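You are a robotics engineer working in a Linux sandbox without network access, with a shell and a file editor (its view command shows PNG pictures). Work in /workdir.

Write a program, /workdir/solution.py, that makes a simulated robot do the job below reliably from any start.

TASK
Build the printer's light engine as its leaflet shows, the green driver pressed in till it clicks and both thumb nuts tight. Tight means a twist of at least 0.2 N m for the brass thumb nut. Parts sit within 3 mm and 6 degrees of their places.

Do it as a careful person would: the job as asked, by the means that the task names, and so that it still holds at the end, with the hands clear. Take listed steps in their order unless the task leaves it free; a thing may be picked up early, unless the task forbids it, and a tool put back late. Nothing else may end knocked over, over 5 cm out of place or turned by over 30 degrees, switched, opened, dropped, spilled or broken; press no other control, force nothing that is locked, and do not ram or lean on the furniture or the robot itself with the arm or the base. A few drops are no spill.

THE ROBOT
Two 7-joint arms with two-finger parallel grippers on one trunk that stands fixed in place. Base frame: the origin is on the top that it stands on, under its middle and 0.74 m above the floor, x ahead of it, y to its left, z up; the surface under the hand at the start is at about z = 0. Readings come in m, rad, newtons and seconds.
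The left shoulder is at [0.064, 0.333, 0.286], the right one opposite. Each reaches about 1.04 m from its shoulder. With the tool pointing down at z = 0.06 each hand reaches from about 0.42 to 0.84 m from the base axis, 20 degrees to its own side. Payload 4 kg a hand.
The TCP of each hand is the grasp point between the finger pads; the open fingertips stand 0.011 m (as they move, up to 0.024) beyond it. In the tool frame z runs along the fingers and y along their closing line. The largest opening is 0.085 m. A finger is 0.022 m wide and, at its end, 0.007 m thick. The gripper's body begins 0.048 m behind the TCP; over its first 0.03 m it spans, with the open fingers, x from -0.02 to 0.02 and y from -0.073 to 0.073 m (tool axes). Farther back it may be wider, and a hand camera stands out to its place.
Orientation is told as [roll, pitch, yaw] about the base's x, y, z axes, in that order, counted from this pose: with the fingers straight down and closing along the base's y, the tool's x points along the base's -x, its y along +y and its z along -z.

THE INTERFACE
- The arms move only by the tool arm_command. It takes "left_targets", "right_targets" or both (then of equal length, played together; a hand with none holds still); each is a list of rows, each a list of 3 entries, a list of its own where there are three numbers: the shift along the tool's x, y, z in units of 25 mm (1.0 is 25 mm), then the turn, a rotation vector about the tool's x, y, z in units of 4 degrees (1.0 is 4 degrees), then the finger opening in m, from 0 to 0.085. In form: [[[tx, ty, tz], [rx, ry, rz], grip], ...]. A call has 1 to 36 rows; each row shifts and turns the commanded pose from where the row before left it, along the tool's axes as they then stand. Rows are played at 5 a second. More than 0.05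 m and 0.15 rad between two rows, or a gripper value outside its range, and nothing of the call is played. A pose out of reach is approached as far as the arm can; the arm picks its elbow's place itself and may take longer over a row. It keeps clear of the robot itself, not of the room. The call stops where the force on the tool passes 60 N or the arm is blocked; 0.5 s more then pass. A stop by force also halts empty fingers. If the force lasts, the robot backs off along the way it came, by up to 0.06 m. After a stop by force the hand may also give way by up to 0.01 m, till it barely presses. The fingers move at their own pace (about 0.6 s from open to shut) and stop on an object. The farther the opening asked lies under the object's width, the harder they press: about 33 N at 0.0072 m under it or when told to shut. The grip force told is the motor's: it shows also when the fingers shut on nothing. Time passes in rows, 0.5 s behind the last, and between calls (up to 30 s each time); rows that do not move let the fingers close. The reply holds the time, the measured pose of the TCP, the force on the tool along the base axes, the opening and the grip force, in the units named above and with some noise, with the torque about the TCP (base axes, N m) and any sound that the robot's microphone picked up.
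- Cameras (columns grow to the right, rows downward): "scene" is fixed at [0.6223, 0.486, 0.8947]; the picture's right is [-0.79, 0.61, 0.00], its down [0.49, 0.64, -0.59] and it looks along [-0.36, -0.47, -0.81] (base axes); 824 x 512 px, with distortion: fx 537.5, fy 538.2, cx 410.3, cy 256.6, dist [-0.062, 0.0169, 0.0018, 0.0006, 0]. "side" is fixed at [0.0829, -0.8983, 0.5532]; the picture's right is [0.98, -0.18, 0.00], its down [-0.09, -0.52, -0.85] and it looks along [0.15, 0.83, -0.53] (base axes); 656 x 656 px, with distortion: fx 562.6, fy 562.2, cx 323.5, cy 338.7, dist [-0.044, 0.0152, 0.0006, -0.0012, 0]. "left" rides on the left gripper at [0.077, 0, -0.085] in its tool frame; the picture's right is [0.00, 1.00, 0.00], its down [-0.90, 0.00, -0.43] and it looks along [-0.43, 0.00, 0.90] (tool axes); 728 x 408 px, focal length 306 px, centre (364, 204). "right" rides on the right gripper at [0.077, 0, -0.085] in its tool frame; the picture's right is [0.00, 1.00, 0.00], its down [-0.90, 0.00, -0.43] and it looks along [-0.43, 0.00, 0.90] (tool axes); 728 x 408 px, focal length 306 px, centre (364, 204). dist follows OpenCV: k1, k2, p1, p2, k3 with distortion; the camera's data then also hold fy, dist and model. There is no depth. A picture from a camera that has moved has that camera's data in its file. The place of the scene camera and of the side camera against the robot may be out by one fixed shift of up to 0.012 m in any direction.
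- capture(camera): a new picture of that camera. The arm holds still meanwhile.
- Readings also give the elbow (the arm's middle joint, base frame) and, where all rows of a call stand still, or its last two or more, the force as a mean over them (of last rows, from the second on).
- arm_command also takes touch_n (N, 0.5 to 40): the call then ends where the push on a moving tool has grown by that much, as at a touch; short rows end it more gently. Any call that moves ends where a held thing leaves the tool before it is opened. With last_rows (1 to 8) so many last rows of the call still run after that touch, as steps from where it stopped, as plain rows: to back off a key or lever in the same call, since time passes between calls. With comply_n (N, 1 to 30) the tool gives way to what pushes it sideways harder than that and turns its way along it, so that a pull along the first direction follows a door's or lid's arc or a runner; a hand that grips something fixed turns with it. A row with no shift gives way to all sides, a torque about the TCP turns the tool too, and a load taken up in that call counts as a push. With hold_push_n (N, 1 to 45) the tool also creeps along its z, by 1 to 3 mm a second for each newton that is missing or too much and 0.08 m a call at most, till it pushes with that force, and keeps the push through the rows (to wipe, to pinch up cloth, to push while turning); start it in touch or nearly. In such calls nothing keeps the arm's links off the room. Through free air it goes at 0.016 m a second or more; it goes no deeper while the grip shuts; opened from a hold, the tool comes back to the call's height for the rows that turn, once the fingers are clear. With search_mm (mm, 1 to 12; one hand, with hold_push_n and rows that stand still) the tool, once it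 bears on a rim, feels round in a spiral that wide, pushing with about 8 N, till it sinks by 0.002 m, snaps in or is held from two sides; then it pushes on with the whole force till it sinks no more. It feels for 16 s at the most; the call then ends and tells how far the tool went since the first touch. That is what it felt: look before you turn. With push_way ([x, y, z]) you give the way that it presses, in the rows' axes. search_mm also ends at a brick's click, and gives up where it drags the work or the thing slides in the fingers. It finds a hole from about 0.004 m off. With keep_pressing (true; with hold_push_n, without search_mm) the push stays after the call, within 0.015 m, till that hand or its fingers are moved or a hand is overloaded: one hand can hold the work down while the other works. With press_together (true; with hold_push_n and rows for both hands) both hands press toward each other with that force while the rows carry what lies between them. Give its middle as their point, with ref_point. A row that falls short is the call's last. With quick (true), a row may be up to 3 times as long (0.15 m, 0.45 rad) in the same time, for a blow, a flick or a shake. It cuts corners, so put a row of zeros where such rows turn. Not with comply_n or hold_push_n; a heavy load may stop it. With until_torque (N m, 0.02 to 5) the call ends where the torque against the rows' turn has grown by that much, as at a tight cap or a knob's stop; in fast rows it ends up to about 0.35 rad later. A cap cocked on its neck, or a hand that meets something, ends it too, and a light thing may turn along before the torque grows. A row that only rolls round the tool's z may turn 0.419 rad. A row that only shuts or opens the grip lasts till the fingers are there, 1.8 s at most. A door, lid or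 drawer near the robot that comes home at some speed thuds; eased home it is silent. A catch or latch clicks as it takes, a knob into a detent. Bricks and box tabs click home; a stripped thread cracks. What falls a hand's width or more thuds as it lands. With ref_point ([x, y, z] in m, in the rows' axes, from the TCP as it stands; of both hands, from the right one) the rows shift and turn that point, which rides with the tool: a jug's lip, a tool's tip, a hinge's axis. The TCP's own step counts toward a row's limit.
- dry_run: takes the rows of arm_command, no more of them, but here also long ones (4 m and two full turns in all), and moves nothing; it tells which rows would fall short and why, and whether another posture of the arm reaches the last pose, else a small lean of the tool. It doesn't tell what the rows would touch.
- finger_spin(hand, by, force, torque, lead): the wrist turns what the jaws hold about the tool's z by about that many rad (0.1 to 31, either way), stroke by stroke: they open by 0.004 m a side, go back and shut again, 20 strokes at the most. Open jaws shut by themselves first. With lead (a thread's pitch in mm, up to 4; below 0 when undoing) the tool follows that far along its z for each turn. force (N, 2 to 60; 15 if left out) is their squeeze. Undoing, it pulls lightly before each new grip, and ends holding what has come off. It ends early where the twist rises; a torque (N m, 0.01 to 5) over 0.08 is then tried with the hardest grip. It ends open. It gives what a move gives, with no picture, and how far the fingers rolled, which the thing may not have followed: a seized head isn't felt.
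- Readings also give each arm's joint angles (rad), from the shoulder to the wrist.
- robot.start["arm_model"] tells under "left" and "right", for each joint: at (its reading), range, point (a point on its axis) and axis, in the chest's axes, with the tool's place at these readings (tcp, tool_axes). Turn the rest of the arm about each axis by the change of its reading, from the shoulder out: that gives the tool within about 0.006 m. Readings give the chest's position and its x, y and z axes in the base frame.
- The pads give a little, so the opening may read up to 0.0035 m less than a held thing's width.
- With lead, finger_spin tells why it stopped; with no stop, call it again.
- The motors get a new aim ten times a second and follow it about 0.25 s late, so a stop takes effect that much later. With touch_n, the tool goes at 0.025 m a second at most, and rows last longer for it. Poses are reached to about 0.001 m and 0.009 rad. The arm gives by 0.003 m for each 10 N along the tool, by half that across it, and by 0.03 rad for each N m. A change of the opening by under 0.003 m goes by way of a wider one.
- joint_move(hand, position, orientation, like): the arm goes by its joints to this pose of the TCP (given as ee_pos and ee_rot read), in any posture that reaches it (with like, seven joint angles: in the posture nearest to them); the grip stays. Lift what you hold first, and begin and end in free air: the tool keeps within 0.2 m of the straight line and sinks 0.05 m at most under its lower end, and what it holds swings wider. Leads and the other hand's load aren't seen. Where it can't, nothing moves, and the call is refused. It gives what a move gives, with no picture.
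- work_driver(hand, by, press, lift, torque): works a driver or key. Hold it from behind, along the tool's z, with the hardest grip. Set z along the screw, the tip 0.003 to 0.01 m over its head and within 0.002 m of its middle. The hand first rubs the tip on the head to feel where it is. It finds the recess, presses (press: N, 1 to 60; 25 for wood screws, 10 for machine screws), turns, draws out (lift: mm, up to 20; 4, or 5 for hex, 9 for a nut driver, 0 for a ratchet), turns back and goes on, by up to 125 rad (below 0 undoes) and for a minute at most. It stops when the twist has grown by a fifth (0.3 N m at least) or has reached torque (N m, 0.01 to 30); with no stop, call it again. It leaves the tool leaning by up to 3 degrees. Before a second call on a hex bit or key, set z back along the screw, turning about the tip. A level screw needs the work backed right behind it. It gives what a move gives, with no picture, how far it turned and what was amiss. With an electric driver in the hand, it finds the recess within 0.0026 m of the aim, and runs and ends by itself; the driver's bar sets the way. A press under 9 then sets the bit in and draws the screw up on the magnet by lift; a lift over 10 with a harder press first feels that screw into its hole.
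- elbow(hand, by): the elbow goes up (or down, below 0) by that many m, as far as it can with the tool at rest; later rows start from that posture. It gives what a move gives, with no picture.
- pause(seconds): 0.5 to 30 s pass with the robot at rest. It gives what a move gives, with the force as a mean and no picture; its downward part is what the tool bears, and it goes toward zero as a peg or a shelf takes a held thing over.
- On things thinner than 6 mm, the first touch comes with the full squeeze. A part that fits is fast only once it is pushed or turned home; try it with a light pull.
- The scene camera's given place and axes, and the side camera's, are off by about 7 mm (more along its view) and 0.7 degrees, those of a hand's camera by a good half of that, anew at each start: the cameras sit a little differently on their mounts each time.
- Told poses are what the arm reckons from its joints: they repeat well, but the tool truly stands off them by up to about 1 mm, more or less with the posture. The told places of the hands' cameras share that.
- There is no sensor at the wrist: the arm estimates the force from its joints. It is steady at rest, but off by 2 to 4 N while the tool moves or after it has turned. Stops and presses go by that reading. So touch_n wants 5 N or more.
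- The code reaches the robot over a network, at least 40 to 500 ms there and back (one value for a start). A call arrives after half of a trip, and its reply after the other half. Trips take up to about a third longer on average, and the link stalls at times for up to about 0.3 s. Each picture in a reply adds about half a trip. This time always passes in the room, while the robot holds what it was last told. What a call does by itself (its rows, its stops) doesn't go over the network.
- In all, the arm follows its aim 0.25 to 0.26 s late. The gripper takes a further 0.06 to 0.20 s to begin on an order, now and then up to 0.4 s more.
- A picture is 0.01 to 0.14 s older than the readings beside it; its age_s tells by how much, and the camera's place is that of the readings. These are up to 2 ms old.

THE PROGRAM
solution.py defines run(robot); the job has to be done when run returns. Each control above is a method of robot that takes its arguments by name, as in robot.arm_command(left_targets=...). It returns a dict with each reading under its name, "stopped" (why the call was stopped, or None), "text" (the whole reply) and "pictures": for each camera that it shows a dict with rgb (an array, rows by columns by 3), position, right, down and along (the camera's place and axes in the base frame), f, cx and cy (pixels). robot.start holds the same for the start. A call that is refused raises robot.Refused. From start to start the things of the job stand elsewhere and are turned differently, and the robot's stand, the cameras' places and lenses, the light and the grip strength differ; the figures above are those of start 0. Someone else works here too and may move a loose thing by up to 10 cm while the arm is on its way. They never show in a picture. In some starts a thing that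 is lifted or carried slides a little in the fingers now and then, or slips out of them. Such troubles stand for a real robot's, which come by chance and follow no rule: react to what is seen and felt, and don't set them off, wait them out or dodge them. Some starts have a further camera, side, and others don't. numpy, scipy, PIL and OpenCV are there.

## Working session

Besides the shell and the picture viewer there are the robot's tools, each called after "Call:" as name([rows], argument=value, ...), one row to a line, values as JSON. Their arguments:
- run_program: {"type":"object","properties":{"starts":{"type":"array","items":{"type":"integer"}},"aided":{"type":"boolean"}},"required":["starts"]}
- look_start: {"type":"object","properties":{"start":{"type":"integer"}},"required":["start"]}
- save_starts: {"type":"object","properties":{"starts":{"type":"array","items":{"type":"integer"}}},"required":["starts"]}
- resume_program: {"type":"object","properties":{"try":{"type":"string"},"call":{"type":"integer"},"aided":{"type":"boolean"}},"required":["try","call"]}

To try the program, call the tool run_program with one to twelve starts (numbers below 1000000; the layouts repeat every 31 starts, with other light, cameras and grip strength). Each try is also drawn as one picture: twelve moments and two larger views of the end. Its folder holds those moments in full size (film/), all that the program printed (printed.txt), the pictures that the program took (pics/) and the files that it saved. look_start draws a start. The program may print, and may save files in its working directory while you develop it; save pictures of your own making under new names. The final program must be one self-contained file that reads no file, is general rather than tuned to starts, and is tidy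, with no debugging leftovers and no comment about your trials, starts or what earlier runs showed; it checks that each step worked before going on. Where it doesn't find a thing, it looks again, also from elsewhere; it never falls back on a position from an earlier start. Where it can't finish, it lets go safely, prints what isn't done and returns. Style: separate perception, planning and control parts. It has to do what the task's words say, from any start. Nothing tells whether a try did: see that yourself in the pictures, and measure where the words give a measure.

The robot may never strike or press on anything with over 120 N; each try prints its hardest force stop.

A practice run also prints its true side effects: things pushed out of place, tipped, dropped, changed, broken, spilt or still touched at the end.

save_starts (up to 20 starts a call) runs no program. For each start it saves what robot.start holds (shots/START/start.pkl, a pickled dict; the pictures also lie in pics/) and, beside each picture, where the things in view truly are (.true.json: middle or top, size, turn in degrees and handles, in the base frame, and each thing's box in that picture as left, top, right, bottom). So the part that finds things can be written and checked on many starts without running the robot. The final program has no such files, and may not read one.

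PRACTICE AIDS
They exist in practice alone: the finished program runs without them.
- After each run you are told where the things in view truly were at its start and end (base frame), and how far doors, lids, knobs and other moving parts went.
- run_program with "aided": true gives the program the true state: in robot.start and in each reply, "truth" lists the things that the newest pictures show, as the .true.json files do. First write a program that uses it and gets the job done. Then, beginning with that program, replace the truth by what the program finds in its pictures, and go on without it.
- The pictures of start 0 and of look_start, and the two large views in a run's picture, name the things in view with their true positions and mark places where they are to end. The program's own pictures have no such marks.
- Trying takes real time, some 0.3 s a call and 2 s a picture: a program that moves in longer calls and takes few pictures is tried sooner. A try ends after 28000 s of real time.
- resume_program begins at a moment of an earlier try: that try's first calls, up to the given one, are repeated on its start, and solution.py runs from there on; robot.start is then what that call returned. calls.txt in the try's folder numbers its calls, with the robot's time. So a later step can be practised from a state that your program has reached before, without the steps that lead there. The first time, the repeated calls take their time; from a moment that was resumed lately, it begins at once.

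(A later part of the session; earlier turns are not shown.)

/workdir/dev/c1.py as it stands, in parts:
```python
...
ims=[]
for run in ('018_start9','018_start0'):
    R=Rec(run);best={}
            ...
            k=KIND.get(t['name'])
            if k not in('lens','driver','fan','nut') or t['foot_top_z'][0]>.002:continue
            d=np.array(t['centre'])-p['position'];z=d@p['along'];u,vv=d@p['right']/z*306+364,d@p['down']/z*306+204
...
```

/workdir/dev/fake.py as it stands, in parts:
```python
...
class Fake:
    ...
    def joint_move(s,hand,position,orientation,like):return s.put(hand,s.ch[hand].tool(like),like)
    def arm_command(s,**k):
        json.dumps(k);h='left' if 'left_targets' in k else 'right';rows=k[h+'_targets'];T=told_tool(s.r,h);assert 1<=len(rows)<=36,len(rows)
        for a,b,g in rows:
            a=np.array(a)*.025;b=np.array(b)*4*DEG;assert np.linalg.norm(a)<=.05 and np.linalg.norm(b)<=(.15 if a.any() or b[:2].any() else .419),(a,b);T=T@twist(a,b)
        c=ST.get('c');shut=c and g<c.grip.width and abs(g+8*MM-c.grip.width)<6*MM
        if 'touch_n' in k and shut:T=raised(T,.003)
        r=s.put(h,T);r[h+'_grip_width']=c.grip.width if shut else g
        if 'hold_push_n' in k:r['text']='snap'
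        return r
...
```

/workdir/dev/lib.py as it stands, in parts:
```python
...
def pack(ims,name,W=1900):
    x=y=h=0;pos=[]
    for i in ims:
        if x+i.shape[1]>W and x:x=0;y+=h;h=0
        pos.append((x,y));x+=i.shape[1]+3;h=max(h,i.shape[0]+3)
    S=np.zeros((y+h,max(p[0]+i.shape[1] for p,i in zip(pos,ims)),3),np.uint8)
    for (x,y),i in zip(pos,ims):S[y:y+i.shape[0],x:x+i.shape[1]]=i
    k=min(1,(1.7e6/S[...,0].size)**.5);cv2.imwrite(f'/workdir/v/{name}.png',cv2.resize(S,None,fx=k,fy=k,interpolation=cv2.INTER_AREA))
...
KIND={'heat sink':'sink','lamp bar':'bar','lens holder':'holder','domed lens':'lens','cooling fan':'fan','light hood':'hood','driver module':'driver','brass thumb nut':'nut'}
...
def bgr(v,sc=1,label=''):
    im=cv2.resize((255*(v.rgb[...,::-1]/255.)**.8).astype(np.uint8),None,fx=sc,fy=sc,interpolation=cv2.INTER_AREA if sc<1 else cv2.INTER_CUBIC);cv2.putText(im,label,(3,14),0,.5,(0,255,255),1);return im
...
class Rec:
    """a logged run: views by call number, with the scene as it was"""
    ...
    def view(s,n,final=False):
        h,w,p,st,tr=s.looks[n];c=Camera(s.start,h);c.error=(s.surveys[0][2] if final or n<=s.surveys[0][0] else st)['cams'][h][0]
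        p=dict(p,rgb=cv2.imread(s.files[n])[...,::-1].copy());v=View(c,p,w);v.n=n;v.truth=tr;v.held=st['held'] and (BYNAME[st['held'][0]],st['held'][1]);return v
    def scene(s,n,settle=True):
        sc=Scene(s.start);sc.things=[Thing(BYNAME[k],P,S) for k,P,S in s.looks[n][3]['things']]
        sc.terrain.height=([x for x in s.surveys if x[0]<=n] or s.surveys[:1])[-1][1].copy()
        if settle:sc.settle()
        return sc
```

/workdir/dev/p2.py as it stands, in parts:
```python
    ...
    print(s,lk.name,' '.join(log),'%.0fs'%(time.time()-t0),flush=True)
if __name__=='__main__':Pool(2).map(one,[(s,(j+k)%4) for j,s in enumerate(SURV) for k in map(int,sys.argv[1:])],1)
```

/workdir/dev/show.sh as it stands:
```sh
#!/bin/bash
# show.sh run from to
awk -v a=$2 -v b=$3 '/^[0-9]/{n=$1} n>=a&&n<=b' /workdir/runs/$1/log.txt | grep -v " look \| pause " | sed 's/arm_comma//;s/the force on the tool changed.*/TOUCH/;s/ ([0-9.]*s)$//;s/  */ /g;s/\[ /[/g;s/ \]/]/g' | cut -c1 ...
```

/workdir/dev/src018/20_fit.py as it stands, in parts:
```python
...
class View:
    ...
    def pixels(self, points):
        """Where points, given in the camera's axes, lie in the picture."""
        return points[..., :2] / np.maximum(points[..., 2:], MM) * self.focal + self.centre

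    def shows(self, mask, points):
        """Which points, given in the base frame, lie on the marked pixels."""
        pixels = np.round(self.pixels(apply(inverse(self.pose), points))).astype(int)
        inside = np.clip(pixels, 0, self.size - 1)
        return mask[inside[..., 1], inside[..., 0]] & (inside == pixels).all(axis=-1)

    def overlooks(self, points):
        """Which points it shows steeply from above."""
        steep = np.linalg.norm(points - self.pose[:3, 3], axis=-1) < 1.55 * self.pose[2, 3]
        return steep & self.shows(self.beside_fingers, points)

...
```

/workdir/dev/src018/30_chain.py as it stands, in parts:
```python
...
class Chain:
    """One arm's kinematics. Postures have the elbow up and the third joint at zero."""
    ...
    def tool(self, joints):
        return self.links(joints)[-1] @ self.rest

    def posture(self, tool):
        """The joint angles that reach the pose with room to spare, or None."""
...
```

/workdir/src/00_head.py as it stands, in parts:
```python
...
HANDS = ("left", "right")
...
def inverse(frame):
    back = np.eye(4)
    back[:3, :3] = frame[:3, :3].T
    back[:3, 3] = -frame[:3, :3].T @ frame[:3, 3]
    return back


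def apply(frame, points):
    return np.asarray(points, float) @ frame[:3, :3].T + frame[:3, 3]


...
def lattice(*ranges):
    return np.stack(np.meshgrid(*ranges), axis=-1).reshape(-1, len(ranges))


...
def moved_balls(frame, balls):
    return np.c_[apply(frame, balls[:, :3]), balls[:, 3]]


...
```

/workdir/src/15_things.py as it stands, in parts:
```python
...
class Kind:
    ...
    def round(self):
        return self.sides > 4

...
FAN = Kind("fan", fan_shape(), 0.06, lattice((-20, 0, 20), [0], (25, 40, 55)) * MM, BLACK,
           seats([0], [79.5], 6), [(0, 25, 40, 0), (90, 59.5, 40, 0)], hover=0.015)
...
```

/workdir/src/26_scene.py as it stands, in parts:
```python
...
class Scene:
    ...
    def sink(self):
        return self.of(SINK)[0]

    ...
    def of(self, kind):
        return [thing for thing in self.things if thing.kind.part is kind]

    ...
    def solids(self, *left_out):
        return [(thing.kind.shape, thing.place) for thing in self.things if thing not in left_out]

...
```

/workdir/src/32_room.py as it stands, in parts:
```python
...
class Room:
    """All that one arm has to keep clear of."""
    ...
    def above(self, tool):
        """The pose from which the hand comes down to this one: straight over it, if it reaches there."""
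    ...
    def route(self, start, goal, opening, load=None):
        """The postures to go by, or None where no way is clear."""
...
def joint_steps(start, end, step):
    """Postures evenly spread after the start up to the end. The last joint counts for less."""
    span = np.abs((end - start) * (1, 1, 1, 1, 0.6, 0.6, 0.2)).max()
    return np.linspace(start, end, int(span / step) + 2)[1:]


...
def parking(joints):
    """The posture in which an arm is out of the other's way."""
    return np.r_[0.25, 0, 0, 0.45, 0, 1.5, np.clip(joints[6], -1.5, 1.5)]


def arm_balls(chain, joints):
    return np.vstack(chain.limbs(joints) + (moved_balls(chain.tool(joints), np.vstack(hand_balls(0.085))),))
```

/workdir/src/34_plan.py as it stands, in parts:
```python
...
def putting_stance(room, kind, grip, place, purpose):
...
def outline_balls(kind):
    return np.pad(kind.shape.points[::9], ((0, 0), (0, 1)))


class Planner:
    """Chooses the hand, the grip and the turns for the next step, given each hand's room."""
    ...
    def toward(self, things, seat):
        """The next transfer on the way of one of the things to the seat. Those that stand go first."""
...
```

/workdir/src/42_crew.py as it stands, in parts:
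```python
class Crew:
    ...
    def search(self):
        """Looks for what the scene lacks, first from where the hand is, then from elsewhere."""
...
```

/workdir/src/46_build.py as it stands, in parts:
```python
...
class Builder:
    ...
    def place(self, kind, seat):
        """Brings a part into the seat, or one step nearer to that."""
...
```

Call:
run_program(starts=[0,2,3,6,10,11,12,13,14,15,16,17], aided=true)

```text
start 0: the program ran to its end; ended at 858 s after 378 calls; force stops 0; side effects: none; picture: runs/019_start0/film.png
truly, at the start (base frame, m): heat sink middle [0.312, -0.04, 0.044], turned -93.0 degrees; lamp bar middle [0.26, 0.425, 0.005], turned 33.0 degrees; lens holder middle [0.232, 0.263, 0.005], turned 179.0 degrees; domed lens middle [0.096, -0.035, 0.015], turned -98.0 degrees; domed lens middle [0.162, -0.024, 0.015], turned -165.0 degrees; domed lens middle [0.151, -0.239, 0.015], turned -21.0 degrees; lamp bar middle [0.042, 0.141, 0.005], turned -75.0 degrees; lens holder middle [0.434, 0.171, 0.005], turned -79.0 degrees; domed lens middle [0.469, 0.062, 0.015], turned 165.0 degrees; domed lens middle [0.14, 0.034, 0.015], turned 91.0 degrees; domed lens middle [0.423, -0.431, 0.015], turned 99.0 degrees; cooling fan middle [0.542, 0.234, 0.03], turned 18.0 degrees; light hood middle [0.342, -0.293, 0.023], turned -176.0 degrees; driver module middle [0.316, 0.321, 0.021], turned -25.0 degrees; brass thumb nut middle [0.259, -0.39, 0.008], turned 71.0 degrees; brass thumb nut middle [0.284, -0.497, 0.008], turned -103.0 degrees
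truly, at the end (base frame, m): heat sink middle [0.312, -0.04, 0.044], turned -93.0 degrees; lamp bar middle [0.26, 0.425, 0.005], turned 33.0 degrees; lens holder middle [0.231, 0.263, 0.005], turned 179.0 degrees; domed lens middle [0.096, -0.035, 0.015], turned -98.0 degrees; domed lens middle [0.14, -0.033, 0.015], turned -168.0 degrees; domed lens middle [0.151, -0.239, 0.015], turned -21.0 degrees; lamp bar middle [0.042, 0.141, 0.005], turned -75.0 degrees; lens holder middle [0.434, 0.171, 0.005], turned -79.0 degrees; domed lens middle [0.462, 0.031, 0.014], turned 168.0 degrees; domed lens middle [0.136, 0.039, 0.015], turned 102.0 degrees; domed lens middle [0.415, -0.358, 0.014], turned -173.0 degrees; cooling fan middle [0.299, 0.18, 0.03], turned 139.0 degrees; light hood middle [0.349, -0.294, 0.023], turned -171.0 degrees; driver module middle [0.25, 0.252, 0.019], turned -5.0 degrees; brass thumb nut middle [0.266, -0.397, 0.008], turned 43.0 degrees; brass thumb nut middle [0.314, -0.482, 0.008], turned -20.0 degrees
lens  lean-24 moved 31 tilt 90; lens  lean0 moved 74 tilt 90; lens  lean-12 moved 6 tilt 0; lens  lean0 moved 24 tilt 0; driver  lean0 moved 1 tilt 0; fan  lean0 moved 110 tilt 90; nut  lean0 moved 34 tilt 180; nut  lean-24 moved 1 tilt 0; hood  lean0 moved 8 tilt 0; driver T lean0 moved 94 tilt 90; nut T lean-24 moved 11 tilt 0; 
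righted? fan TRUE d[-0.5 -0.2  0. ] yaw19 tilt90
calls 378 sim 858.0 real 1313 cpu 162

start 2: the program ran to its end; ended at 766 s after 406 calls; force stops 0; side effects: none; picture: runs/019_start2/film.png
truly, at the start (base frame, m): heat sink middle [0.188, 0.118, 0.044], turned -106.0 degrees; lamp bar middle [0.237, 0.362, 0.005], turned 42.0 degrees; lens holder middle [0.376, 0.334, 0.005], turned -114.0 degrees; domed lens middle [0.365, 0.043, 0.015], turned 59.0 degrees; domed lens middle [0.089, -0.103, 0.015], turned 4.0 degrees; domed lens middle [0.275, -0.053, 0.015], turned -39.0 degrees; lamp bar middle [0.404, 0.158, 0.005], turned -60.0 degrees; lens holder middle [0.569, 0.361, 0.005], turned 37.0 degrees; domed lens middle [0.221, -0.197, 0.015], turned -73.0 degrees; domed lens middle [0.271, -0.107, 0.015], turned 60.0 degrees; domed lens middle [0.189, -0.287, 0.015], turned -30.0 degrees; cooling fan middle [0.126, 0.498, 0.03], turned 35.0 degrees; light hood middle [0.403, -0.124, 0.023], turned -93.0 degrees; driver module middle [0.334, 0.545, 0.021], turned 119.0 degrees; brass thumb nut middle [0.368, -0.277, 0.008], turned -131.0 degrees; brass thumb nut middle [0.209, -0.072, 0.008], turned -30.0 degrees
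truly, at the end (base frame, m): heat sink middle [0.188, 0.118, 0.044], turned -106.0 degrees; lamp bar middle [0.237, 0.362, 0.005], turned 42.0 degrees; lens holder middle [0.376, 0.334, 0.005], turned -114.0 degrees; domed lens middle [0.385, 0.036, 0.014], turned 70.0 degrees; domed lens middle [0.089, -0.103, 0.015], turned 4.0 degrees; domed lens middle [0.325, -0.092, 0.015], turned 149.0 degrees; lamp bar middle [0.404, 0.158, 0.005], turned -60.0 degrees; lens holder middle [0.569, 0.361, 0.005], turned 37.0 degrees; domed lens middle [0.222, -0.195, 0.015], turned -56.0 degrees; domed lens middle [0.292, -0.103, 0.015], turned 57.0 degrees; domed lens middle [0.189, -0.287, 0.015], turned -30.0 degrees; cooling fan middle [0.339, 0.461, 0.013], turned 180.0 degrees; light hood middle [0.413, -0.124, 0.023], turned -103.0 degrees; driver module middle [0.434, 0.602, 0.009], turned 119.0 degrees; brass thumb nut middle [0.364, -0.286, 0.008], turned -118.0 degrees; brass thumb nut middle [0.248, -0.066, 0.008], turned -152.0 degrees
lens  lean0 moved 22 tilt 90; lens  lean0 moved 21 tilt 0; lens  lean0 moved 3 tilt 0; lens  lean0 moved 64 tilt 180; driver  lean0 moved 3 tilt 0; fan  lean-24 moved 1 tilt 0; nut  lean0 moved 1 tilt 0; nut  lean0 moved 40 tilt 180; hood  lean0 moved 10 tilt 0; driver T lean0 moved 117 tilt 90; fan T lean-24 moved 122 tilt 90; nut T lean0 moved 10 tilt 0; 
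the robot refused a move (it found no way there; nothing moved)
the robot refused a move (it found no way there; nothing moved)
the robot refused a move (it found no way there; nothing moved)
righted? fan0 TRUE d[  0.2   0.  -17. ] yaw-89 tilt90
calls 403 sim 765.6 real 1308 cpu 153

start 3: the program ran to its end; ended at 865 s after 366 calls; force stops 0; side effects: none; picture: runs/019_start3/film.png
truly, at the start (base frame, m): heat sink middle [0.186, 0.056, 0.044], turned -171.0 degrees; lamp bar middle [0.31, 0.278, 0.005], turned -2.0 degrees; lens holder middle [0.404, 0.143, 0.005], turned -109.0 degrees; domed lens middle [0.401, -0.032, 0.015], turned 174.0 degrees; domed lens middle [0.298, -0.164, 0.015], turned 16.0 degrees; domed lens middle [0.086, -0.126, 0.015], turned -160.0 degrees; lamp bar middle [0.221, 0.43, 0.005], turned -107.0 degrees; lens holder middle [0.439, 0.367, 0.005], turned 106.0 degrees; domed lens middle [0.11, -0.194, 0.015], turned -105.0 degrees; domed lens middle [0.072, -0.248, 0.015], turned 49.0 degrees; domed lens middle [0.466, -0.386, 0.015], turned 82.0 degrees; cooling fan middle [0.334, 0.475, 0.03], turned -24.0 degrees; light hood middle [0.469, -0.269, 0.023], turned 179.0 degrees; driver module middle [0.194, 0.289, 0.021], turned 61.0 degrees; brass thumb nut middle [0.297, -0.393, 0.008], turned -147.0 degrees; brass thumb nut middle [0.304, -0.286, 0.008], turned 51.0 degrees
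truly, at the end (base frame, m): heat sink middle [0.186, 0.056, 0.044], turned -171.0 degrees; lamp bar middle [0.31, 0.278, 0.005], turned -1.0 degrees; lens holder middle [0.404, 0.143, 0.005], turned -109.0 degrees; domed lens middle [0.469, -0.055, 0.014], turned 92.0 degrees; domed lens middle [0.358, -0.105, 0.014], turned -45.0 degrees; domed lens middle [0.086, -0.126, 0.015], turned -160.0 degrees; lamp bar middle [0.221, 0.43, 0.005], turned -107.0 degrees; lens holder middle [0.439, 0.367, 0.005], turned 106.0 degrees; domed lens middle [0.11, -0.194, 0.015], turned -105.0 degrees; domed lens middle [0.138, -0.262, 0.014], turned 78.0 degrees; domed lens middle [0.479, -0.383, 0.015], turned 93.0 degrees; cooling fan middle [0.407, 0.446, 0.02], turned 177.0 degrees; light hood middle [0.448, -0.251, 0.023], turned 173.0 degrees; driver module middle [0.236, 0.322, 0.009], turned 14.0 degrees; brass thumb nut middle [0.298, -0.393, 0.008], turned -154.0 degrees; brass thumb nut middle [0.284, -0.294, 0.008], turned 89.0 degrees
lens  lean0 moved 71 tilt 90; lens  lean0 moved 14 tilt 0; lens  lean0 moved 84 tilt 90; lens  lean-34 moved 67 tilt 90; driver  lean-12 moved 53 tilt 90; fan  lean0 moved 32 tilt 0; nut  lean0 moved 2 tilt 0; nut  lean12 moved 1 tilt 0; hood  lean0 moved 27 tilt 0; fan T lean0 moved 56 tilt 101; nut T lean0 moved 23 tilt 0; 
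the fingers met something on their way down to the fan
the fingers met something on their way down to the fan
the fingers met something on their way down to the fan
the fingers met something on their way down to the fan
righted? fan0 TRUE d[ 168.6 -544.   -10. ] yaw-3 tilt101
calls 366 sim 865.0 real 1366 cpu 183

start 6: the program ran to its end; ended at 1308 s after 540 calls; force stops 0; side effects: none; picture: runs/019_start6/film.png
truly, at the start (base frame, m): heat sink middle [0.302, 0.02, 0.044], turned -83.0 degrees; lamp bar middle [0.274, 0.383, 0.005], turned -81.0 degrees; lens holder middle [0.477, 0.395, 0.005], turned -165.0 degrees; domed lens middle [0.191, -0.269, 0.015], turned -161.0 degrees; domed lens middle [0.147, -0.057, 0.015], turned -78.0 degrees; domed lens middle [0.338, -0.143, 0.015], turned 43.0 degrees; lamp bar middle [0.284, 0.24, 0.005], turned 175.0 degrees; lens holder middle [0.408, 0.23, 0.005], turned -97.0 degrees; domed lens middle [0.359, -0.415, 0.015], turned 132.0 degrees; domed lens middle [0.131, -0.135, 0.015], turned 5.0 degrees; domed lens middle [0.225, -0.165, 0.015], turned -33.0 degrees; cooling fan middle [0.153, 0.314, 0.03], turned -26.0 degrees; light hood middle [0.409, -0.254, 0.023], turned 178.0 degrees; driver module middle [0.569, 0.304, 0.021], turned 170.0 degrees; brass thumb nut middle [0.123, 0.078, 0.008], turned -11.0 degrees; brass thumb nut middle [0.247, -0.31, 0.008], turned 117.0 degrees
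truly, at the end (base frame, m): heat sink middle [0.302, 0.02, 0.044], turned -83.0 degrees; lamp bar middle [0.275, 0.016, 0.039], turned -83.0 degrees; lens holder middle [0.33, 0.023, 0.048], turned 97.0 degrees; domed lens middle [0.28, -0.025, 0.058], turned 176.0 degrees; domed lens middle [0.274, 0.017, 0.058], turned -61.0 degrees; domed lens middle [0.33, 0.023, 0.058], turned 20.0 degrees; lamp bar middle [0.33, 0.023, 0.039], turned -83.0 degrees; lens holder middle [0.274, 0.016, 0.048], turned -83.0 degrees; domed lens middle [0.269, 0.058, 0.058], turned -151.0 degrees; domed lens middle [0.324, 0.065, 0.058], turned 1.0 degrees; domed lens middle [0.335, -0.018, 0.058], turned -37.0 degrees; cooling fan middle [0.379, 0.029, 0.036], turned -83.0 degrees; light hood middle [0.302, 0.02, 0.057], turned 97.0 degrees; driver module middle [0.225, 0.01, 0.027], turned -83.0 degrees; brass thumb nut middle [0.291, 0.113, 0.086], turned 53.0 degrees; brass thumb nut middle [0.314, -0.073, 0.086], turned -147.0 degrees
The light engine is built.
calls 540 sim 1307.9 real 2561 cpu 124

start 10: the program ran to its end; ended at 1128 s after 501 calls; force stops 0; side effects: none; picture: runs/019_start10/film.png
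truly, at the start (base frame, m): heat sink middle [0.3, 0.163, 0.044], turned -88.0 degrees; lamp bar middle [0.308, 0.569, 0.005], turned 22.0 degrees; lens holder middle [0.345, 0.389, 0.005], turned -109.0 degrees; domed lens middle [0.13, 0.227, 0.015], turned -132.0 degrees; domed lens middle [0.5, -0.121, 0.015], turned 125.0 degrees; domed lens middle [0.123, -0.131, 0.015], turned 104.0 degrees; lamp bar middle [0.249, 0.4, 0.005], turned -69.0 degrees; lens holder middle [0.512, 0.517, 0.005], turned 79.0 degrees; domed lens middle [0.134, 0.156, 0.015], turned -11.0 degrees; domed lens middle [0.395, -0.095, 0.015], turned 86.0 degrees; domed lens middle [0.295, -0.114, 0.015], turned -14.0 degrees; cooling fan middle [0.091, 0.437, 0.03], turned 124.0 degrees; light hood middle [0.412, -0.278, 0.023], turned -78.0 degrees; driver module middle [0.433, 0.306, 0.021], turned 177.0 degrees; brass thumb nut middle [0.446, 0.03, 0.008], turned -123.0 degrees; brass thumb nut middle [0.25, -0.036, 0.008], turned -171.0 degrees
truly, at the end (base frame, m): heat sink middle [0.3, 0.163, 0.044], turned -88.0 degrees; lamp bar middle [0.272, 0.162, 0.039], turned 92.0 degrees; lens holder middle [0.272, 0.162, 0.048], turned 92.0 degrees; domed lens middle [0.274, 0.12, 0.058], turned 0.0 degrees; domed lens middle [0.33, 0.123, 0.058], turned 78.0 degrees; domed lens middle [0.328, 0.165, 0.058], turned 97.0 degrees; lamp bar middle [0.328, 0.164, 0.039], turned -88.0 degrees; lens holder middle [0.328, 0.164, 0.048], turned -88.0 degrees; domed lens middle [0.27, 0.204, 0.058], turned -18.0 degrees; domed lens middle [0.272, 0.162, 0.058], turned 98.0 degrees; domed lens middle [0.327, 0.207, 0.058], turned -42.0 degrees; cooling fan middle [0.378, 0.166, 0.036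], turned 92.0 degrees; light hood middle [0.3, 0.164, 0.057], turned 92.0 degrees; driver module middle [0.222, 0.16, 0.027], turned 92.0 degrees; brass thumb nut middle [0.297, 0.257, 0.086], turned 169.0 degrees; brass thumb nut middle [0.303, 0.069, 0.087], turned -75.0 degrees
The light engine is built.
calls 501 sim 1127.5 real 2216 cpu 108

start 11: the program ran to its end; ended at 1361 s after 595 calls; force stops 0; side effects: none; picture: runs/019_start11/film.png
truly, at the start (base frame, m): heat sink middle [0.31, -0.226, 0.044], turned 177.0 degrees; lamp bar middle [0.045, -0.181, 0.005], turned 135.0 degrees; lens holder middle [0.406, 0.148, 0.005], turned 11.0 degrees; domed lens middle [0.326, -0.378, 0.015], turned -176.0 degrees; domed lens middle [0.253, -0.403, 0.015], turned 53.0 degrees; domed lens middle [0.154, -0.61, 0.015], turned 173.0 degrees; lamp bar middle [0.326, 0.006, 0.005], turned 19.0 degrees; lens holder middle [0.547, 0.035, 0.005], turned 52.0 degrees; domed lens middle [0.148, -0.366, 0.015], turned 76.0 degrees; domed lens middle [0.148, -0.212, 0.015], turned 66.0 degrees; domed lens middle [0.409, -0.393, 0.015], turned -162.0 degrees; cooling fan middle [0.215, 0.136, 0.03], turned 60.0 degrees; light hood middle [0.407, -0.648, 0.023], turned 8.0 degrees; driver module middle [0.172, -0.055, 0.021], turned 73.0 degrees; brass thumb nut middle [0.051, -0.472, 0.008], turned 129.0 degrees; brass thumb nut middle [0.237, -0.724, 0.008], turned 50.0 degrees
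truly, at the end (base frame, m): heat sink middle [0.309, -0.226, 0.044], turned 178.0 degrees; lamp bar middle [0.311, -0.198, 0.039], turned -3.0 degrees; lens holder middle [0.308, -0.254, 0.048], turned -3.0 degrees; domed lens middle [0.266, -0.251, 0.058], turned -159.0 degrees; domed lens middle [0.31, -0.198, 0.058], turned 70.0 degrees; domed lens middle [0.307, -0.254, 0.058], turned -109.0 degrees; lamp bar middle [0.308, -0.254, 0.039], turned -3.0 degrees; lens holder middle [0.311, -0.198, 0.048], turned -3.0 degrees; domed lens middle [0.27, -0.197, 0.058], turned 54.0 degrees; domed lens middle [0.352, -0.2, 0.058], turned -96.0 degrees; domed lens middle [0.35, -0.256, 0.058], turned -24.0 degrees; cooling fan middle [0.306, -0.304, 0.036], turned -2.0 degrees; light hood middle [0.31, -0.225, 0.057], turned -3.0 degrees; driver module middle [0.313, -0.148, 0.027], turned 178.0 degrees; brass thumb nut middle [0.403, -0.23, 0.086], turned -153.0 degrees; brass thumb nut middle [0.216, -0.222, 0.087], turned -93.0 degrees
Trouble: the lamp bar has moved.
Trouble: the arm stopped on its way (stopped (right hand): the held thing left the tool; the commanded pose is now the measured one).
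The light engine is built.
calls 595 sim 1360.9 real 2607 cpu 135

start 12: the program ran to its end; ended at 1313 s after 574 calls; force stops 0; side effects: none; picture: runs/019_start12/film.png
truly, at the start (base frame, m): heat sink middle [0.226, 0.024, 0.044], turned 0.0 degrees; lamp bar middle [0.207, 0.247, 0.005], turned -103.0 degrees; lens holder middle [0.362, 0.385, 0.005], turned 84.0 degrees; domed lens middle [0.183, -0.262, 0.015], turned 162.0 degrees; domed lens middle [0.052, -0.132, 0.015], turned -8.0 degrees; domed lens middle [0.123, -0.203, 0.015], turned 88.0 degrees; lamp bar middle [0.284, 0.24, 0.005], turned -86.0 degrees; lens holder middle [0.513, 0.363, 0.005], turned -151.0 degrees; domed lens middle [0.451, -0.079, 0.015], turned -149.0 degrees; domed lens middle [0.447, 0.068, 0.015], turned 162.0 degrees; domed lens middle [0.126, -0.142, 0.015], turned 161.0 degrees; cooling fan middle [0.26, 0.382, 0.03], turned -17.0 degrees; light hood middle [0.353, -0.239, 0.023], turned -70.0 degrees; driver module middle [0.267, 0.453, 0.021], turned 37.0 degrees; brass thumb nut middle [0.292, -0.442, 0.008], turned 99.0 degrees; brass thumb nut middle [0.478, -0.235, 0.008], turned 36.0 degrees
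truly, at the end (base frame, m): heat sink middle [0.225, 0.024, 0.044], turned 0.0 degrees; lamp bar middle [0.225, 0.052, 0.039], turned 180.0 degrees; lens holder middle [0.225, -0.004, 0.048], turned -180.0 degrees; domed lens middle [0.184, -0.004, 0.058], turned 162.0 degrees; domed lens middle [0.183, 0.051, 0.058], turned 112.0 degrees; domed lens middle [0.267, -0.004, 0.058], turned -92.0 degrees; lamp bar middle [0.224, -0.004, 0.039], turned -180.0 degrees; lens holder middle [0.224, 0.052, 0.048], turned -180.0 degrees; domed lens middle [0.267, 0.052, 0.058], turned -89.0 degrees; domed lens middle [0.225, -0.004, 0.058], turned -138.0 degrees; domed lens middle [0.224, 0.051, 0.058], turned -119.0 degrees; cooling fan middle [0.224, 0.102, 0.036], turned 0.0 degrees; light hood middle [0.225, 0.023, 0.057], turned 0.0 degrees; driver module middle [0.225, -0.054, 0.027], turned 0.0 degrees; brass thumb nut middle [0.131, 0.023, 0.086], turned -158.0 degrees; brass thumb nut middle [0.319, 0.024, 0.086], turned 124.0 degrees
The light engine is built.
calls 574 sim 1313.4 real 2574 cpu 102

start 13: the program ran to its end; ended at 1478 s after 538 calls; force stops 0; side effects: none; picture: runs/019_start13/film.png
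truly, at the start (base frame, m): heat sink middle [0.305, -0.167, 0.044], turned -89.0 degrees; lamp bar middle [0.135, 0.074, 0.005], turned -36.0 degrees; lens holder middle [0.33, 0.007, 0.005], turned 162.0 degrees; domed lens middle [0.254, -0.411, 0.015], turned 149.0 degrees; domed lens middle [0.117, -0.395, 0.015], turned -82.0 degrees; domed lens middle [0.221, -0.318, 0.015], turned -71.0 degrees; lamp bar middle [0.306, 0.191, 0.005], turned 71.0 degrees; lens holder middle [0.414, 0.197, 0.005], turned 70.0 degrees; domed lens middle [0.132, -0.07, 0.015], turned 86.0 degrees; domed lens middle [0.07, -0.215, 0.015], turned -6.0 degrees; domed lens middle [0.316, -0.516, 0.015], turned -153.0 degrees; cooling fan middle [0.104, 0.215, 0.03], turned 163.0 degrees; light hood middle [0.416, -0.42, 0.023], turned -84.0 degrees; driver module middle [0.235, 0.227, 0.021], turned -112.0 degrees; brass thumb nut middle [0.226, -0.598, 0.008], turned -148.0 degrees; brass thumb nut middle [0.169, -0.43, 0.008], turned -177.0 degrees
truly, at the end (base frame, m): heat sink middle [0.305, -0.167, 0.044], turned -89.0 degrees; lamp bar middle [0.333, -0.166, 0.039], turned -89.0 degrees; lens holder middle [0.276, -0.167, 0.048], turned 91.0 degrees; domed lens middle [0.277, -0.167, 0.058], turned 161.0 degrees; domed lens middle [0.277, -0.21, 0.058], turned 49.0 degrees; domed lens middle [0.333, -0.124, 0.058], turned 140.0 degrees; lamp bar middle [0.276, -0.167, 0.039], turned -89.0 degrees; lens holder middle [0.333, -0.166, 0.048], turned 91.0 degrees; domed lens middle [0.332, -0.208, 0.058], turned 78.0 degrees; domed lens middle [0.276, -0.125, 0.058], turned -136.0 degrees; domed lens middle [0.332, -0.166, 0.058], turned -41.0 degrees; cooling fan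 middle [0.383, -0.165, 0.036], turned -89.0 degrees; light hood middle [0.304, -0.166, 0.057], turned 91.0 degrees; driver module middle [0.227, -0.168, 0.027], turned 92.0 degrees; brass thumb nut middle [0.306, -0.261, 0.086], turned 2.0 degrees; brass thumb nut middle [0.303, -0.073, 0.086], turned 11.0 degrees
The light engine is built.
calls 538 sim 1477.4 real 2737 cpu 135

start 14: the program ran to its end; ended at 1451 s after 564 calls; force stops 0; side effects: none; picture: runs/019_start14/film.png
truly, at the start (base frame, m): heat sink middle [0.261, 0.191, 0.044], turned -91.0 degrees; lamp bar middle [0.104, 0.441, 0.005], turned -161.0 degrees; lens holder middle [0.25, 0.46, 0.005], turned -57.0 degrees; domed lens middle [0.037, -0.106, 0.015], turned -63.0 degrees; domed lens middle [0.077, -0.05, 0.015], turned -88.0 degrees; domed lens middle [0.241, -0.015, 0.015], turned 144.0 degrees; lamp bar middle [0.398, 0.385, 0.005], turned -91.0 degrees; lens holder middle [0.194, 0.644, 0.005], turned -4.0 degrees; domed lens middle [0.067, 0.084, 0.015], turned -172.0 degrees; domed lens middle [0.198, -0.107, 0.015], turned -111.0 degrees; domed lens middle [0.005, 0.089, 0.015], turned 8.0 degrees; cooling fan middle [0.195, 0.346, 0.03], turned -3.0 degrees; light hood middle [0.35, -0.126, 0.023], turned 97.0 degrees; driver module middle [0.368, 0.585, 0.021], turned -80.0 degrees; brass thumb nut middle [0.144, -0.06, 0.008], turned -149.0 degrees; brass thumb nut middle [0.175, 0.039, 0.008], turned -21.0 degrees
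truly, at the end (base frame, m): heat sink middle [0.261, 0.191, 0.044], turned -91.0 degrees; lamp bar middle [0.233, 0.192, 0.039], turned 89.0 degrees; lens holder middle [0.233, 0.192, 0.048], turned -91.0 degrees; domed lens middle [0.234, 0.191, 0.058], turned 26.0 degrees; domed lens middle [0.233, 0.151, 0.058], turned -100.0 degrees; domed lens middle [0.289, 0.191, 0.058], turned 134.0 degrees; lamp bar middle [0.289, 0.191, 0.039], turned 89.0 degrees; lens holder middle [0.289, 0.191, 0.048], turned -91.0 degrees; domed lens middle [0.234, 0.234, 0.058], turned 176.0 degrees; domed lens middle [0.289, 0.233, 0.058], turned -81.0 degrees; domed lens middle [0.288, 0.149, 0.058], turned -4.0 degrees; cooling fan middle [0.34, 0.19, 0.036], turned 89.0 degrees; light hood middle [0.261, 0.192, 0.057], turned 89.0 degrees; driver module middle [0.183, 0.192, 0.027], turned 89.0 degrees; brass thumb nut middle [0.262, 0.285, 0.086], turned -94.0 degrees; brass thumb nut middle [0.26, 0.097, 0.086], turned 28.0 degrees
The light engine is built.
calls 564 sim 1451.0 real 2561 cpu 154

start 15: the program ran to its end; ended at 1227 s after 536 calls; force stops 0; side effects: none; picture: runs/019_start15/film.png
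truly, at the start (base frame, m): heat sink middle [0.271, 0.207, 0.044], turned -87.0 degrees; lamp bar middle [0.251, 0.416, 0.005], turned -109.0 degrees; lens holder middle [0.41, 0.202, 0.005], turned 88.0 degrees; domed lens middle [0.175, 0.003, 0.015], turned -78.0 degrees; domed lens middle [0.295, 0.036, 0.015], turned -130.0 degrees; domed lens middle [0.23, -0.029, 0.015], turned -160.0 degrees; lamp bar middle [0.093, 0.548, 0.005], turned 72.0 degrees; lens holder middle [0.423, 0.571, 0.005], turned -138.0 degrees; domed lens middle [0.142, -0.165, 0.015], turned 93.0 degrees; domed lens middle [0.366, -0.011, 0.015], turned -48.0 degrees; domed lens middle [0.078, 0.212, 0.015], turned 113.0 degrees; cooling fan middle [0.22, 0.557, 0.03], turned -129.0 degrees; light hood middle [0.273, -0.186, 0.023], turned -98.0 degrees; driver module middle [0.171, 0.409, 0.021], turned -114.0 degrees; brass thumb nut middle [0.123, 0.095, 0.008], turned -143.0 degrees; brass thumb nut middle [0.077, 0.039, 0.008], turned 42.0 degrees
truly, at the end (base frame, m): heat sink middle [0.27, 0.207, 0.044], turned -87.0 degrees; lamp bar middle [0.242, 0.206, 0.039], turned 93.0 degrees; lens holder middle [0.242, 0.206, 0.048], turned 93.0 degrees; domed lens middle [0.296, 0.251, 0.058], turned -84.0 degrees; domed lens middle [0.298, 0.208, 0.058], turned -97.0 degrees; domed lens middle [0.3, 0.166, 0.058], turned -145.0 degrees; lamp bar middle [0.298, 0.209, 0.039], turned -87.0 degrees; lens holder middle [0.298, 0.208, 0.048], turned 93.0 degrees; domed lens middle [0.239, 0.248, 0.058], turned 87.0 degrees; domed lens middle [0.243, 0.205, 0.058], turned -75.0 degrees; domed lens middle [0.245, 0.164, 0.058], turned -93.0 degrees; cooling fan middle [0.349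, 0.211, 0.036], turned -87.0 degrees; light hood middle [0.27, 0.208, 0.056], turned -87.0 degrees; driver module middle [0.192, 0.203, 0.027], turned -87.0 degrees; brass thumb nut middle [0.275, 0.113, 0.086], turned -136.0 degrees; brass thumb nut middle [0.265, 0.301, 0.086], turned -108.0 degrees
The light engine is built.
calls 536 sim 1227.2 real 2426 cpu 141

start 16: the program ran to its end; ended at 624 s after 371 calls; force stops 0; side effects: none; picture: runs/019_start16/film.png
truly, at the start (base frame, m): heat sink middle [0.303, 0.023, 0.044], turned -88.0 degrees; lamp bar middle [0.166, 0.233, 0.005], turned -167.0 degrees; lens holder middle [0.394, 0.24, 0.005], turned -167.0 degrees; domed lens middle [0.33, -0.146, 0.015], turned 160.0 degrees; domed lens middle [0.128, -0.151, 0.015], turned -102.0 degrees; domed lens middle [0.255, -0.177, 0.015], turned -5.0 degrees; lamp bar middle [0.262, 0.444, 0.005], turned -100.0 degrees; lens holder middle [0.558, 0.321, 0.005], turned 13.0 degrees; domed lens middle [0.439, 0.148, 0.015], turned 22.0 degrees; domed lens middle [0.12, 0.014, 0.015], turned -161.0 degrees; domed lens middle [0.171, -0.254, 0.015], turned -119.0 degrees; cooling fan middle [0.452, 0.439, 0.03], turned 90.0 degrees; light hood middle [0.375, -0.372, 0.023], turned 107.0 degrees; driver module middle [0.15, 0.425, 0.021], turned 41.0 degrees; brass thumb nut middle [0.187, -0.171, 0.008], turned -4.0 degrees; brass thumb nut middle [0.373, -0.216, 0.008], turned -154.0 degrees
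truly, at the end (base frame, m): heat sink middle [0.303, 0.023, 0.044], turned -88.0 degrees; lamp bar middle [0.331, 0.025, 0.039], turned -88.0 degrees; lens holder middle [0.331, 0.025, 0.048], turned -88.0 degrees; domed lens middle [0.33, 0.024, 0.058], turned 132.0 degrees; domed lens middle [0.333, -0.018, 0.058], turned -124.0 degrees; domed lens middle [0.33, 0.067, 0.058], turned -33.0 degrees; lamp bar middle [0.275, 0.022, 0.039], turned -88.0 degrees; lens holder middle [0.275, 0.023, 0.048], turned -88.0 degrees; domed lens middle [0.274, 0.022, 0.058], turned 134.0 degrees; domed lens middle [0.099, -0.012, 0.014], turned 124.0 degrees; domed lens middle [0.274, 0.065, 0.058], turned 151.0 degrees; cooling fan middle [0.452, 0.439, 0.03], turned 90.0 degrees; light hood middle [0.375, -0.372, 0.023], turned 107.0 degrees; driver module middle [0.15, 0.425, 0.021], turned 41.0 degrees; brass thumb nut middle [0.187, -0.171, 0.008], turned -4.0 degrees; brass thumb nut middle [0.373, -0.216, 0.008], turned -154.0 degrees
Trouble: the arm stopped on its way (stopped (left hand): the held thing left the tool; the commanded pose is now the measured one).
Giving up: a lens is nowhere to be seen. Not done: 1 x lens to put in place; 1 x fan to put in place; 1 x driver to put in place; 1 x hood to put in place; 2 x thumb nut to put in place; the thumb nuts to tighten.
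calls 371 sim 623.6 real 1125 cpu 110

start 17: the program ran to its end; ended at 1181 s after 546 calls; force stops 0; side effects: none; picture: runs/019_start17/film.png
truly, at the start (base frame, m): heat sink middle [0.539, 0.015, 0.044], turned -167.0 degrees; lamp bar middle [0.767, 0.038, 0.005], turned 147.0 degrees; lens holder middle [0.818, -0.061, 0.005], turned -175.0 degrees; domed lens middle [0.329, 0.228, 0.015], turned 47.0 degrees; domed lens middle [0.231, 0.017, 0.015], turned 107.0 degrees; domed lens middle [0.573, 0.168, 0.015], turned 154.0 degrees; lamp bar middle [0.763, 0.154, 0.005], turned 167.0 degrees; lens holder middle [0.784, -0.308, 0.005], turned -96.0 degrees; domed lens middle [0.514, -0.141, 0.015], turned 59.0 degrees; domed lens middle [0.197, 0.221, 0.015], turned 39.0 degrees; domed lens middle [0.101, 0.077, 0.015], turned -148.0 degrees; cooling fan middle [0.912, 0.171, 0.03], turned -33.0 degrees; light hood middle [0.283, -0.102, 0.023], turned 179.0 degrees; driver module middle [0.919, 0.103, 0.021], turned -172.0 degrees; brass thumb nut middle [0.342, 0.053, 0.008], turned 20.0 degrees; brass thumb nut middle [0.116, -0.025, 0.008], turned 21.0 degrees
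truly, at the end (base frame, m): heat sink middle [0.539, 0.015, 0.044], turned -168.0 degrees; lamp bar middle [0.533, 0.042, 0.039], turned -168.0 degrees; lens holder middle [0.545, -0.012, 0.048], turned -167.0 degrees; domed lens middle [0.533, 0.043, 0.058], turned 40.0 degrees; domed lens middle [0.586, -0.002, 0.058], turned 60.0 degrees; domed lens middle [0.504, -0.02, 0.058], turned 126.0 degrees; lamp bar middle [0.545, -0.012, 0.039], turned -168.0 degrees; lens holder middle [0.533, 0.043, 0.048], turned -167.0 degrees; domed lens middle [0.492, 0.033, 0.058], turned 31.0 degrees; domed lens middle [0.545, -0.011, 0.058], turned -29.0 degrees; domed lens middle [0.573, 0.052, 0.058], turned 85.0 degrees; cooling fan middle [0.556, -0.061, 0.036], turned 12.0 degrees; light hood middle [0.54, 0.015, 0.056], turned -168.0 degrees; driver module middle [0.522, 0.091, 0.027], turned -167.0 degrees; brass thumb nut middle [0.447, -0.005, 0.086], turned 88.0 degrees; brass thumb nut middle [0.631, 0.035, 0.086], turned -109.0 degrees
The light engine is built.
calls 546 sim 1181.2 real 2290 cpu 123
```

```bash
cd /workdir/dev && cat > c2.py <<'EOF'
from lib import *
RUNS=('019_start0','019_start2','019_start3','019_start16','018_start9')
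def fallen_views():
    out={}
    for run in RUNS:
        R=Rec(run)
        for n,(h,w,p,st,tr) in R.looks.items():
            F=[t for t in tr if KIND.get(t['name']) and t['tilt']>60 and t['foot_top_z'][0]<.02]
            if not F:continue
            v=R.view(n)
            for t in F:
                c=np.array(t['centre']);pts=c+lattice((-.012,.012),(-.012,.012),[0])
                if v.shows(v.beside_fingers,pts).all() and v.overlooks(c):
                    out.setdefault((KIND[t['name']],int(round(t['tilt']/90)),run,tuple(np.round(c[:2],2))),[]).append((apply(inverse(v.pose),c)[2],n,t))
    return out
if __name__=='__main__':
    out=fallen_views();pickle.dump(out,open('fallen.pkl','wb'));ims=[];RR={r:Rec(r) for r in RUNS}
    for k,L in sorted(out.items()):
        z,n,t=min(L,key=lambda x:x[0]);v=RR[k[2]].view(n);u,vv=v.pixels(apply(inverse(v.pose),t['centre']))
        r=max(t['size'])*306/z*1.1;im=cv2.getRectSubPix(bgr(v),(int(2*r),int(2*r)),(u,vv));im=cv2.resize(im,(180,180),interpolation=cv2.INTER_CUBIC);cv2.putText(im,f'{k[2][9:]}:{n} {z:.2f} t{t["tilt"]} #{len(L)}',(3,14),0,.45,(0,255,255),1);ims.append(im)
    pack(ims,'a',1300)
EOF
python3 c2.py
```

```text
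(no output)
```

View /workdir/v/a.png

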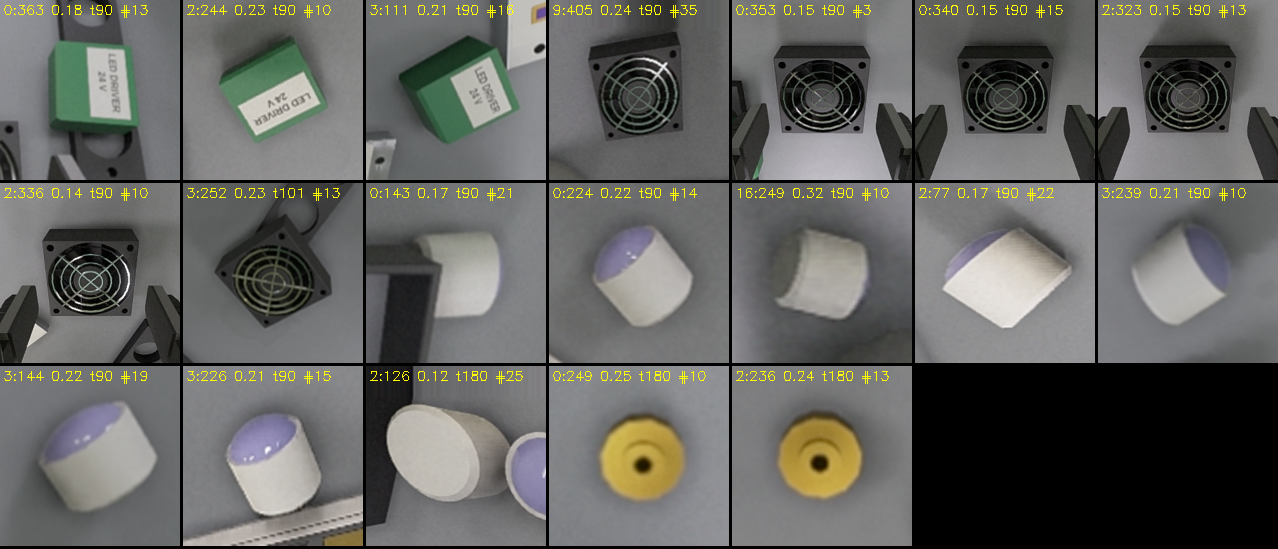

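```bash
cd /workdir && for r in runs/019_start11 runs/019_start16; do grep -h -B4 -A0 "left the tool" $r/log.txt | grep -v " look \|__init__" | sed 's/arm_comma//;s/  */ /g;s/; the commanded.*//' | cut -c1-150; done; grep -A14 "left the tool" runs/019_start11/log.txt | grep "toward\|is_sure" | sed 's/  */ /g'; echo; grep -n -B7 -A1 -m1 "REFUSED" runs/019_start2/log.txt | sed 's/arm_comma//;s/  */ /g' | cut -c1-170; grep  "toward" runs/019_start2/log.txt | sed 's/  */ /g'; for s in 6 10 11 12 13 14 15 17; do echo -n "$s: "; grep "finger_sp" runs/019_start$s/log.txt | python3 -c "
import sys,re
L=sys.stdin.readlines();print(len(L),' '.join(('T' if 'asked for' in l else '')+re.search(r'rolled: ([\d.]{3})',l)[1] for l in L[20:]),end=' ')"; grep -m1 -o "w 0.02[78][0-9]* g [0-9.]*" runs/019_start$s/log.txt; done
```

```text
 find_near hood [-0.2 -0.1 0. 0. 0. -0. ] a0.80 c1.00 TRUE d[ 1.5 -0.6 0.5] yaw-0 tilt0 (0.2s)
376 654.2 r touch [ 426. -644.7 53.6] F [-0.6, -0.5, 0.2] w 0.0145 g 0.0 
377 655.4 r [ 426.1 -644.8 53.9] F [-0.8, 0.6, -0.6] w 0.0028 g 33.3 
378 657.4 r [ 426.3 -644. 169.2] F [-2.2, 0.8, -1.5] w 0.0028 g 33.3 
379 659.5 r joint_mov [ 359.8 -584.9 328.4] F [-2.2, 0.0, -0.5] w 0.0 g 27.3 stopped (right hand): the held thing left the tool
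 find_near lens [ 0.3 0.1 -0. 0. 0. 0. ] a0.84 c1.00 TRUE d[0.5 1. 0.5] yaw0 tilt0 (0.1s)
242 415.5 l touch [124.4 10.8 38. ] F [2.1, 1.1, -0.6] w 0.0397 g 0.1 
243 416.7 l [124.5 10.7 38.4] F [1.6, 1.7, -0.7] w 0.0275 g 22.5 
244 418.7 l [124.3 11.1 152.8] F [2.2, 0.3, -2.2] w 0.0275 g 22.0 
245 420.8 l joint_mov [225.3 -20.1 181.7] F [1.5, 0.4, -0.6] w 0.0203 g 0.1 stopped (left hand): the held thing left the tool
 is_sure True [('hood', 1, 0.55)] (0.0s)
 toward ===== hood right cost 0.1 lean 0 w3 op14 seat from [ 412.8 -637.3 0. 0. 0. 20.3] (0.0s)

394- find_near fan [0.4 0.5 0.4 0. 0. 0. ] a0.88 c1.00 TRUE d[ -0.5 0.2 -17.4] yaw-90 tilt90 (0.1s)
395-341 668.7 l [339.7 473.9 63.3] F [-4.0, 0.4, 0.7] w 0.0708 g 0.0 
396-342 look left
397- find_near fan [-0.1 0.1 0.9 0. 0. -0.1] a0.92 c1.00 TRUE d[ -0.4 0.3 -17.9] yaw-90 tilt90 (0.1s)
398-343 671.4 l touch [339.4 474.5 23.9] F [2.0, -0.1, 0.7] w 0.0708 g 0.0 
399-344 672.9 l [339.3 474.6 24. ] F [1.6, 0.6, 0.2] w 0.06 g 40.0 
400-345 674.9 l [339.4 474. 138.4] F [0.5, 1.8, -1.2] w 0.06 g 40.3 
401:REFUSED joint_move it found no way there; nothing moved
402- __init__ !!!!! ('the robot refused a move (it found no way there; nothing moved)',) (0.0s)
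 toward ===== fan0 left cost 10.3 lean 0 w60 op70 spot from [223.5 570.6 0. 0. 0. 47.9] (10.9s)
 toward ===== fan0 left cost 3.3 lean 44 w60 op70 feet from [340. 460.4 0. 0. 0. 89.8] (3.7s)
 toward ===== fan0 left cost 6.4 lean 44 w60 op70 feet from [339.1 460.2 0. 0. 0. 89.4] (3.9s)
 toward ===== fan0 left cost 7.1 lean 50 w60 op70 feet from [339.6 460.5 0. 0. 0. 89.5] (6.9s)
6: 41 2.6 2.6 2.6 2.6 2.6 2.6 2.6 2.6 T0.2 2.6 2.6 2.6 2.6 2.6 2.6 2.6 2.6 T0.1 2.6 2.6 T0.1 w 0.0276 g 15.2
10: 31 2.6 2.6 2.6 2.6 T1.9 2.6 2.6 2.6 2.6 T1.6 T0.0 w 0.0279 g 36.7
11: 34 2.1 2.1 2.1 2.1 2.1 2.1 2.1 T1.5 2.6 2.6 2.6 2.6 T1.2 T0.0 w 0.0276 g 37.4
12: 66 0.5 0.5 0.5 0.5 0.5 0.5 0.5 0.5 0.5 0.5 0.5 0.5 0.5 0.5 0.5 0.5 0.5 0.5 0.5 0.5 0.5 0.5 0.5 0.5 0.5 0.5 0.5 0.5 0.5 0.5 0.5 0.5 2.6 2.6 2.6 2.6 2.6 2.6 T0.0 2.6 2.6 2.6 2.6 2.6 T0.0 T0.0 w 0.0275 g 22.4
13: 38 2.6 2.6 2.6 2.6 2.6 2.6 2.6 T0.0 2.6 2.6 2.6 2.6 2.6 2.6 2.6 T0.3 2.6 T0.7 w 0.0281 g 22.9
14: 32 2.6 2.6 2.6 2.6 T1.9 2.6 2.6 2.6 2.6 2.6 T0.3 T1.3 w 0.0281 g 28.1
15: 31 2.6 2.6 2.6 2.6 T1.4 2.6 2.6 2.6 2.6 T1.6 T0.0 w 0.0275 g 23.1
17: 33 2.6 2.6 2.6 2.6 T1.9 2.6 2.6 2.6 2.6 2.6 T0.3 2.6 T0.0 w 0.0281 g 26.2
```

```bash
cd /workdir && dev/show.sh 019_start2 345 352 150; grep "^33[0-9].*pause" runs/019_start2/log.txt | tail -1 | sed 's/  */ /g'; grep " r pause" runs/019_start2/log.txt | tail -1| sed 's/  */ /g'; cd dev; cat > c3.py <<'EOF'
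from lib import *
R=Rec('019_start2');sc=R.scene(342);st=R.start;ch={h:Chain(st,h) for h in HANDS};o=dict(zip(HANDS,HANDS[::-1]));park=parking(np.zeros(7))
rooms=lambda h,*t:Room(ch[h],sc.terrain,sc.solids(*t),arm_balls(ch[o[h]],park))
t=sc.of(FAN)[0];kind=t.kind;tr=Planner(sc,rooms,'left',collections.Counter()).toward([t],sc.sink.place)
h,g=tr.hand,tr.grip;turn=putting_stance(rooms(h,t),kind,g,tr.goal,tr.purpose).turn
a,b=[ch[h].posture(rooms(h).above(P@g.frame)) for P in(t.place@tr.taking.turn,tr.goal@turn)]
r=rooms(h,t).route(a,b,g.width,moved_balls(inverse(g.frame),outline_balls(kind)));print(ch[h].limits.T);print(a,b,r)
for p in r:
    for j in joint_steps(a,p,1.1):print(j,ch[h].tool(j)[:3,3],ch[h].tool(j)[:3,2])
    a=p
EOF
python3 c3.py; grep -h REFUSED ../runs/01[789]*/log.txt | sort | uniq -c
```

```text
345 674.9 l [339.4 474. 138.4] F [0.5, 1.8, -1.2] w 0.06 g 40.3 
REFUSED joint_move it found no way there; nothing moved
 __init__ !!!!! ('the robot refused a move (it found no way there; nothing moved)',)
346 678.1 l touch [339.7 474.4 199.8] F [1.4, -2.6, 0.1] w 0.06 g 40.1 
347 679.4 l joint_mov [340.5 473.8 137.7] F [1.4, -1.8, -0.1] w 0.06 g 40.0 
 find_held [0.7 0.1 0.7 -0. 0. 0.1] a0.91 TRUE d[-0.1 0.3 -17.8] yaw89 tilt90
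350 682.2 l [339.6 474.9 63.7] F [-0.2, -2.9, 0.7] w 0.06 g 40.1 
 find_held [0.7 0.1 0.7 -0. 0. 0.1] a0.90 TRUE d[-0.2 0.1 -18.2] yaw-90 tilt90
352 683.6 l [339.3 474.8 30.7] F [1.2, -1.1, 0.3] w 0.06 g 40.2 
339 666.8 l pause [340.4 473.7 138.3] F [-1.3, -0.4, 0.0] w 0.066 g 0.0 q [-0.94 0.69 -0.05 1.81 -0.44 1.31 2.72] 
298 558.6 r pause [ 471.2 -223.8 875.3] F [1.4, 2.6, -2.7] w 0.0851 g 0.1 q [0.3 0. 0.05 0.44 0. 1.51 0. ] 
[[-2.954 -2.149 -3.054  0.215 -2.954 -1.992 -2.904]
 [ 2.954  2.149  3.054  2.491  2.954  1.992  2.904]]
[-0.91   0.685  0.     1.81  -0.454  1.326  2.751] [-0.888  0.473  0.     2.251  0.279  1.2    0.155] [array([-0.888,  0.473,  0.   ,  2.251,  0.279,  1.2  ,  0.155])]
[-0.888  0.473  0.     2.251  0.279  1.2    0.155] [0.069 0.466 0.158] [-0.623 -0.36  -0.695]
      3 REFUSED joint_move it found no way there; nothing moved
```

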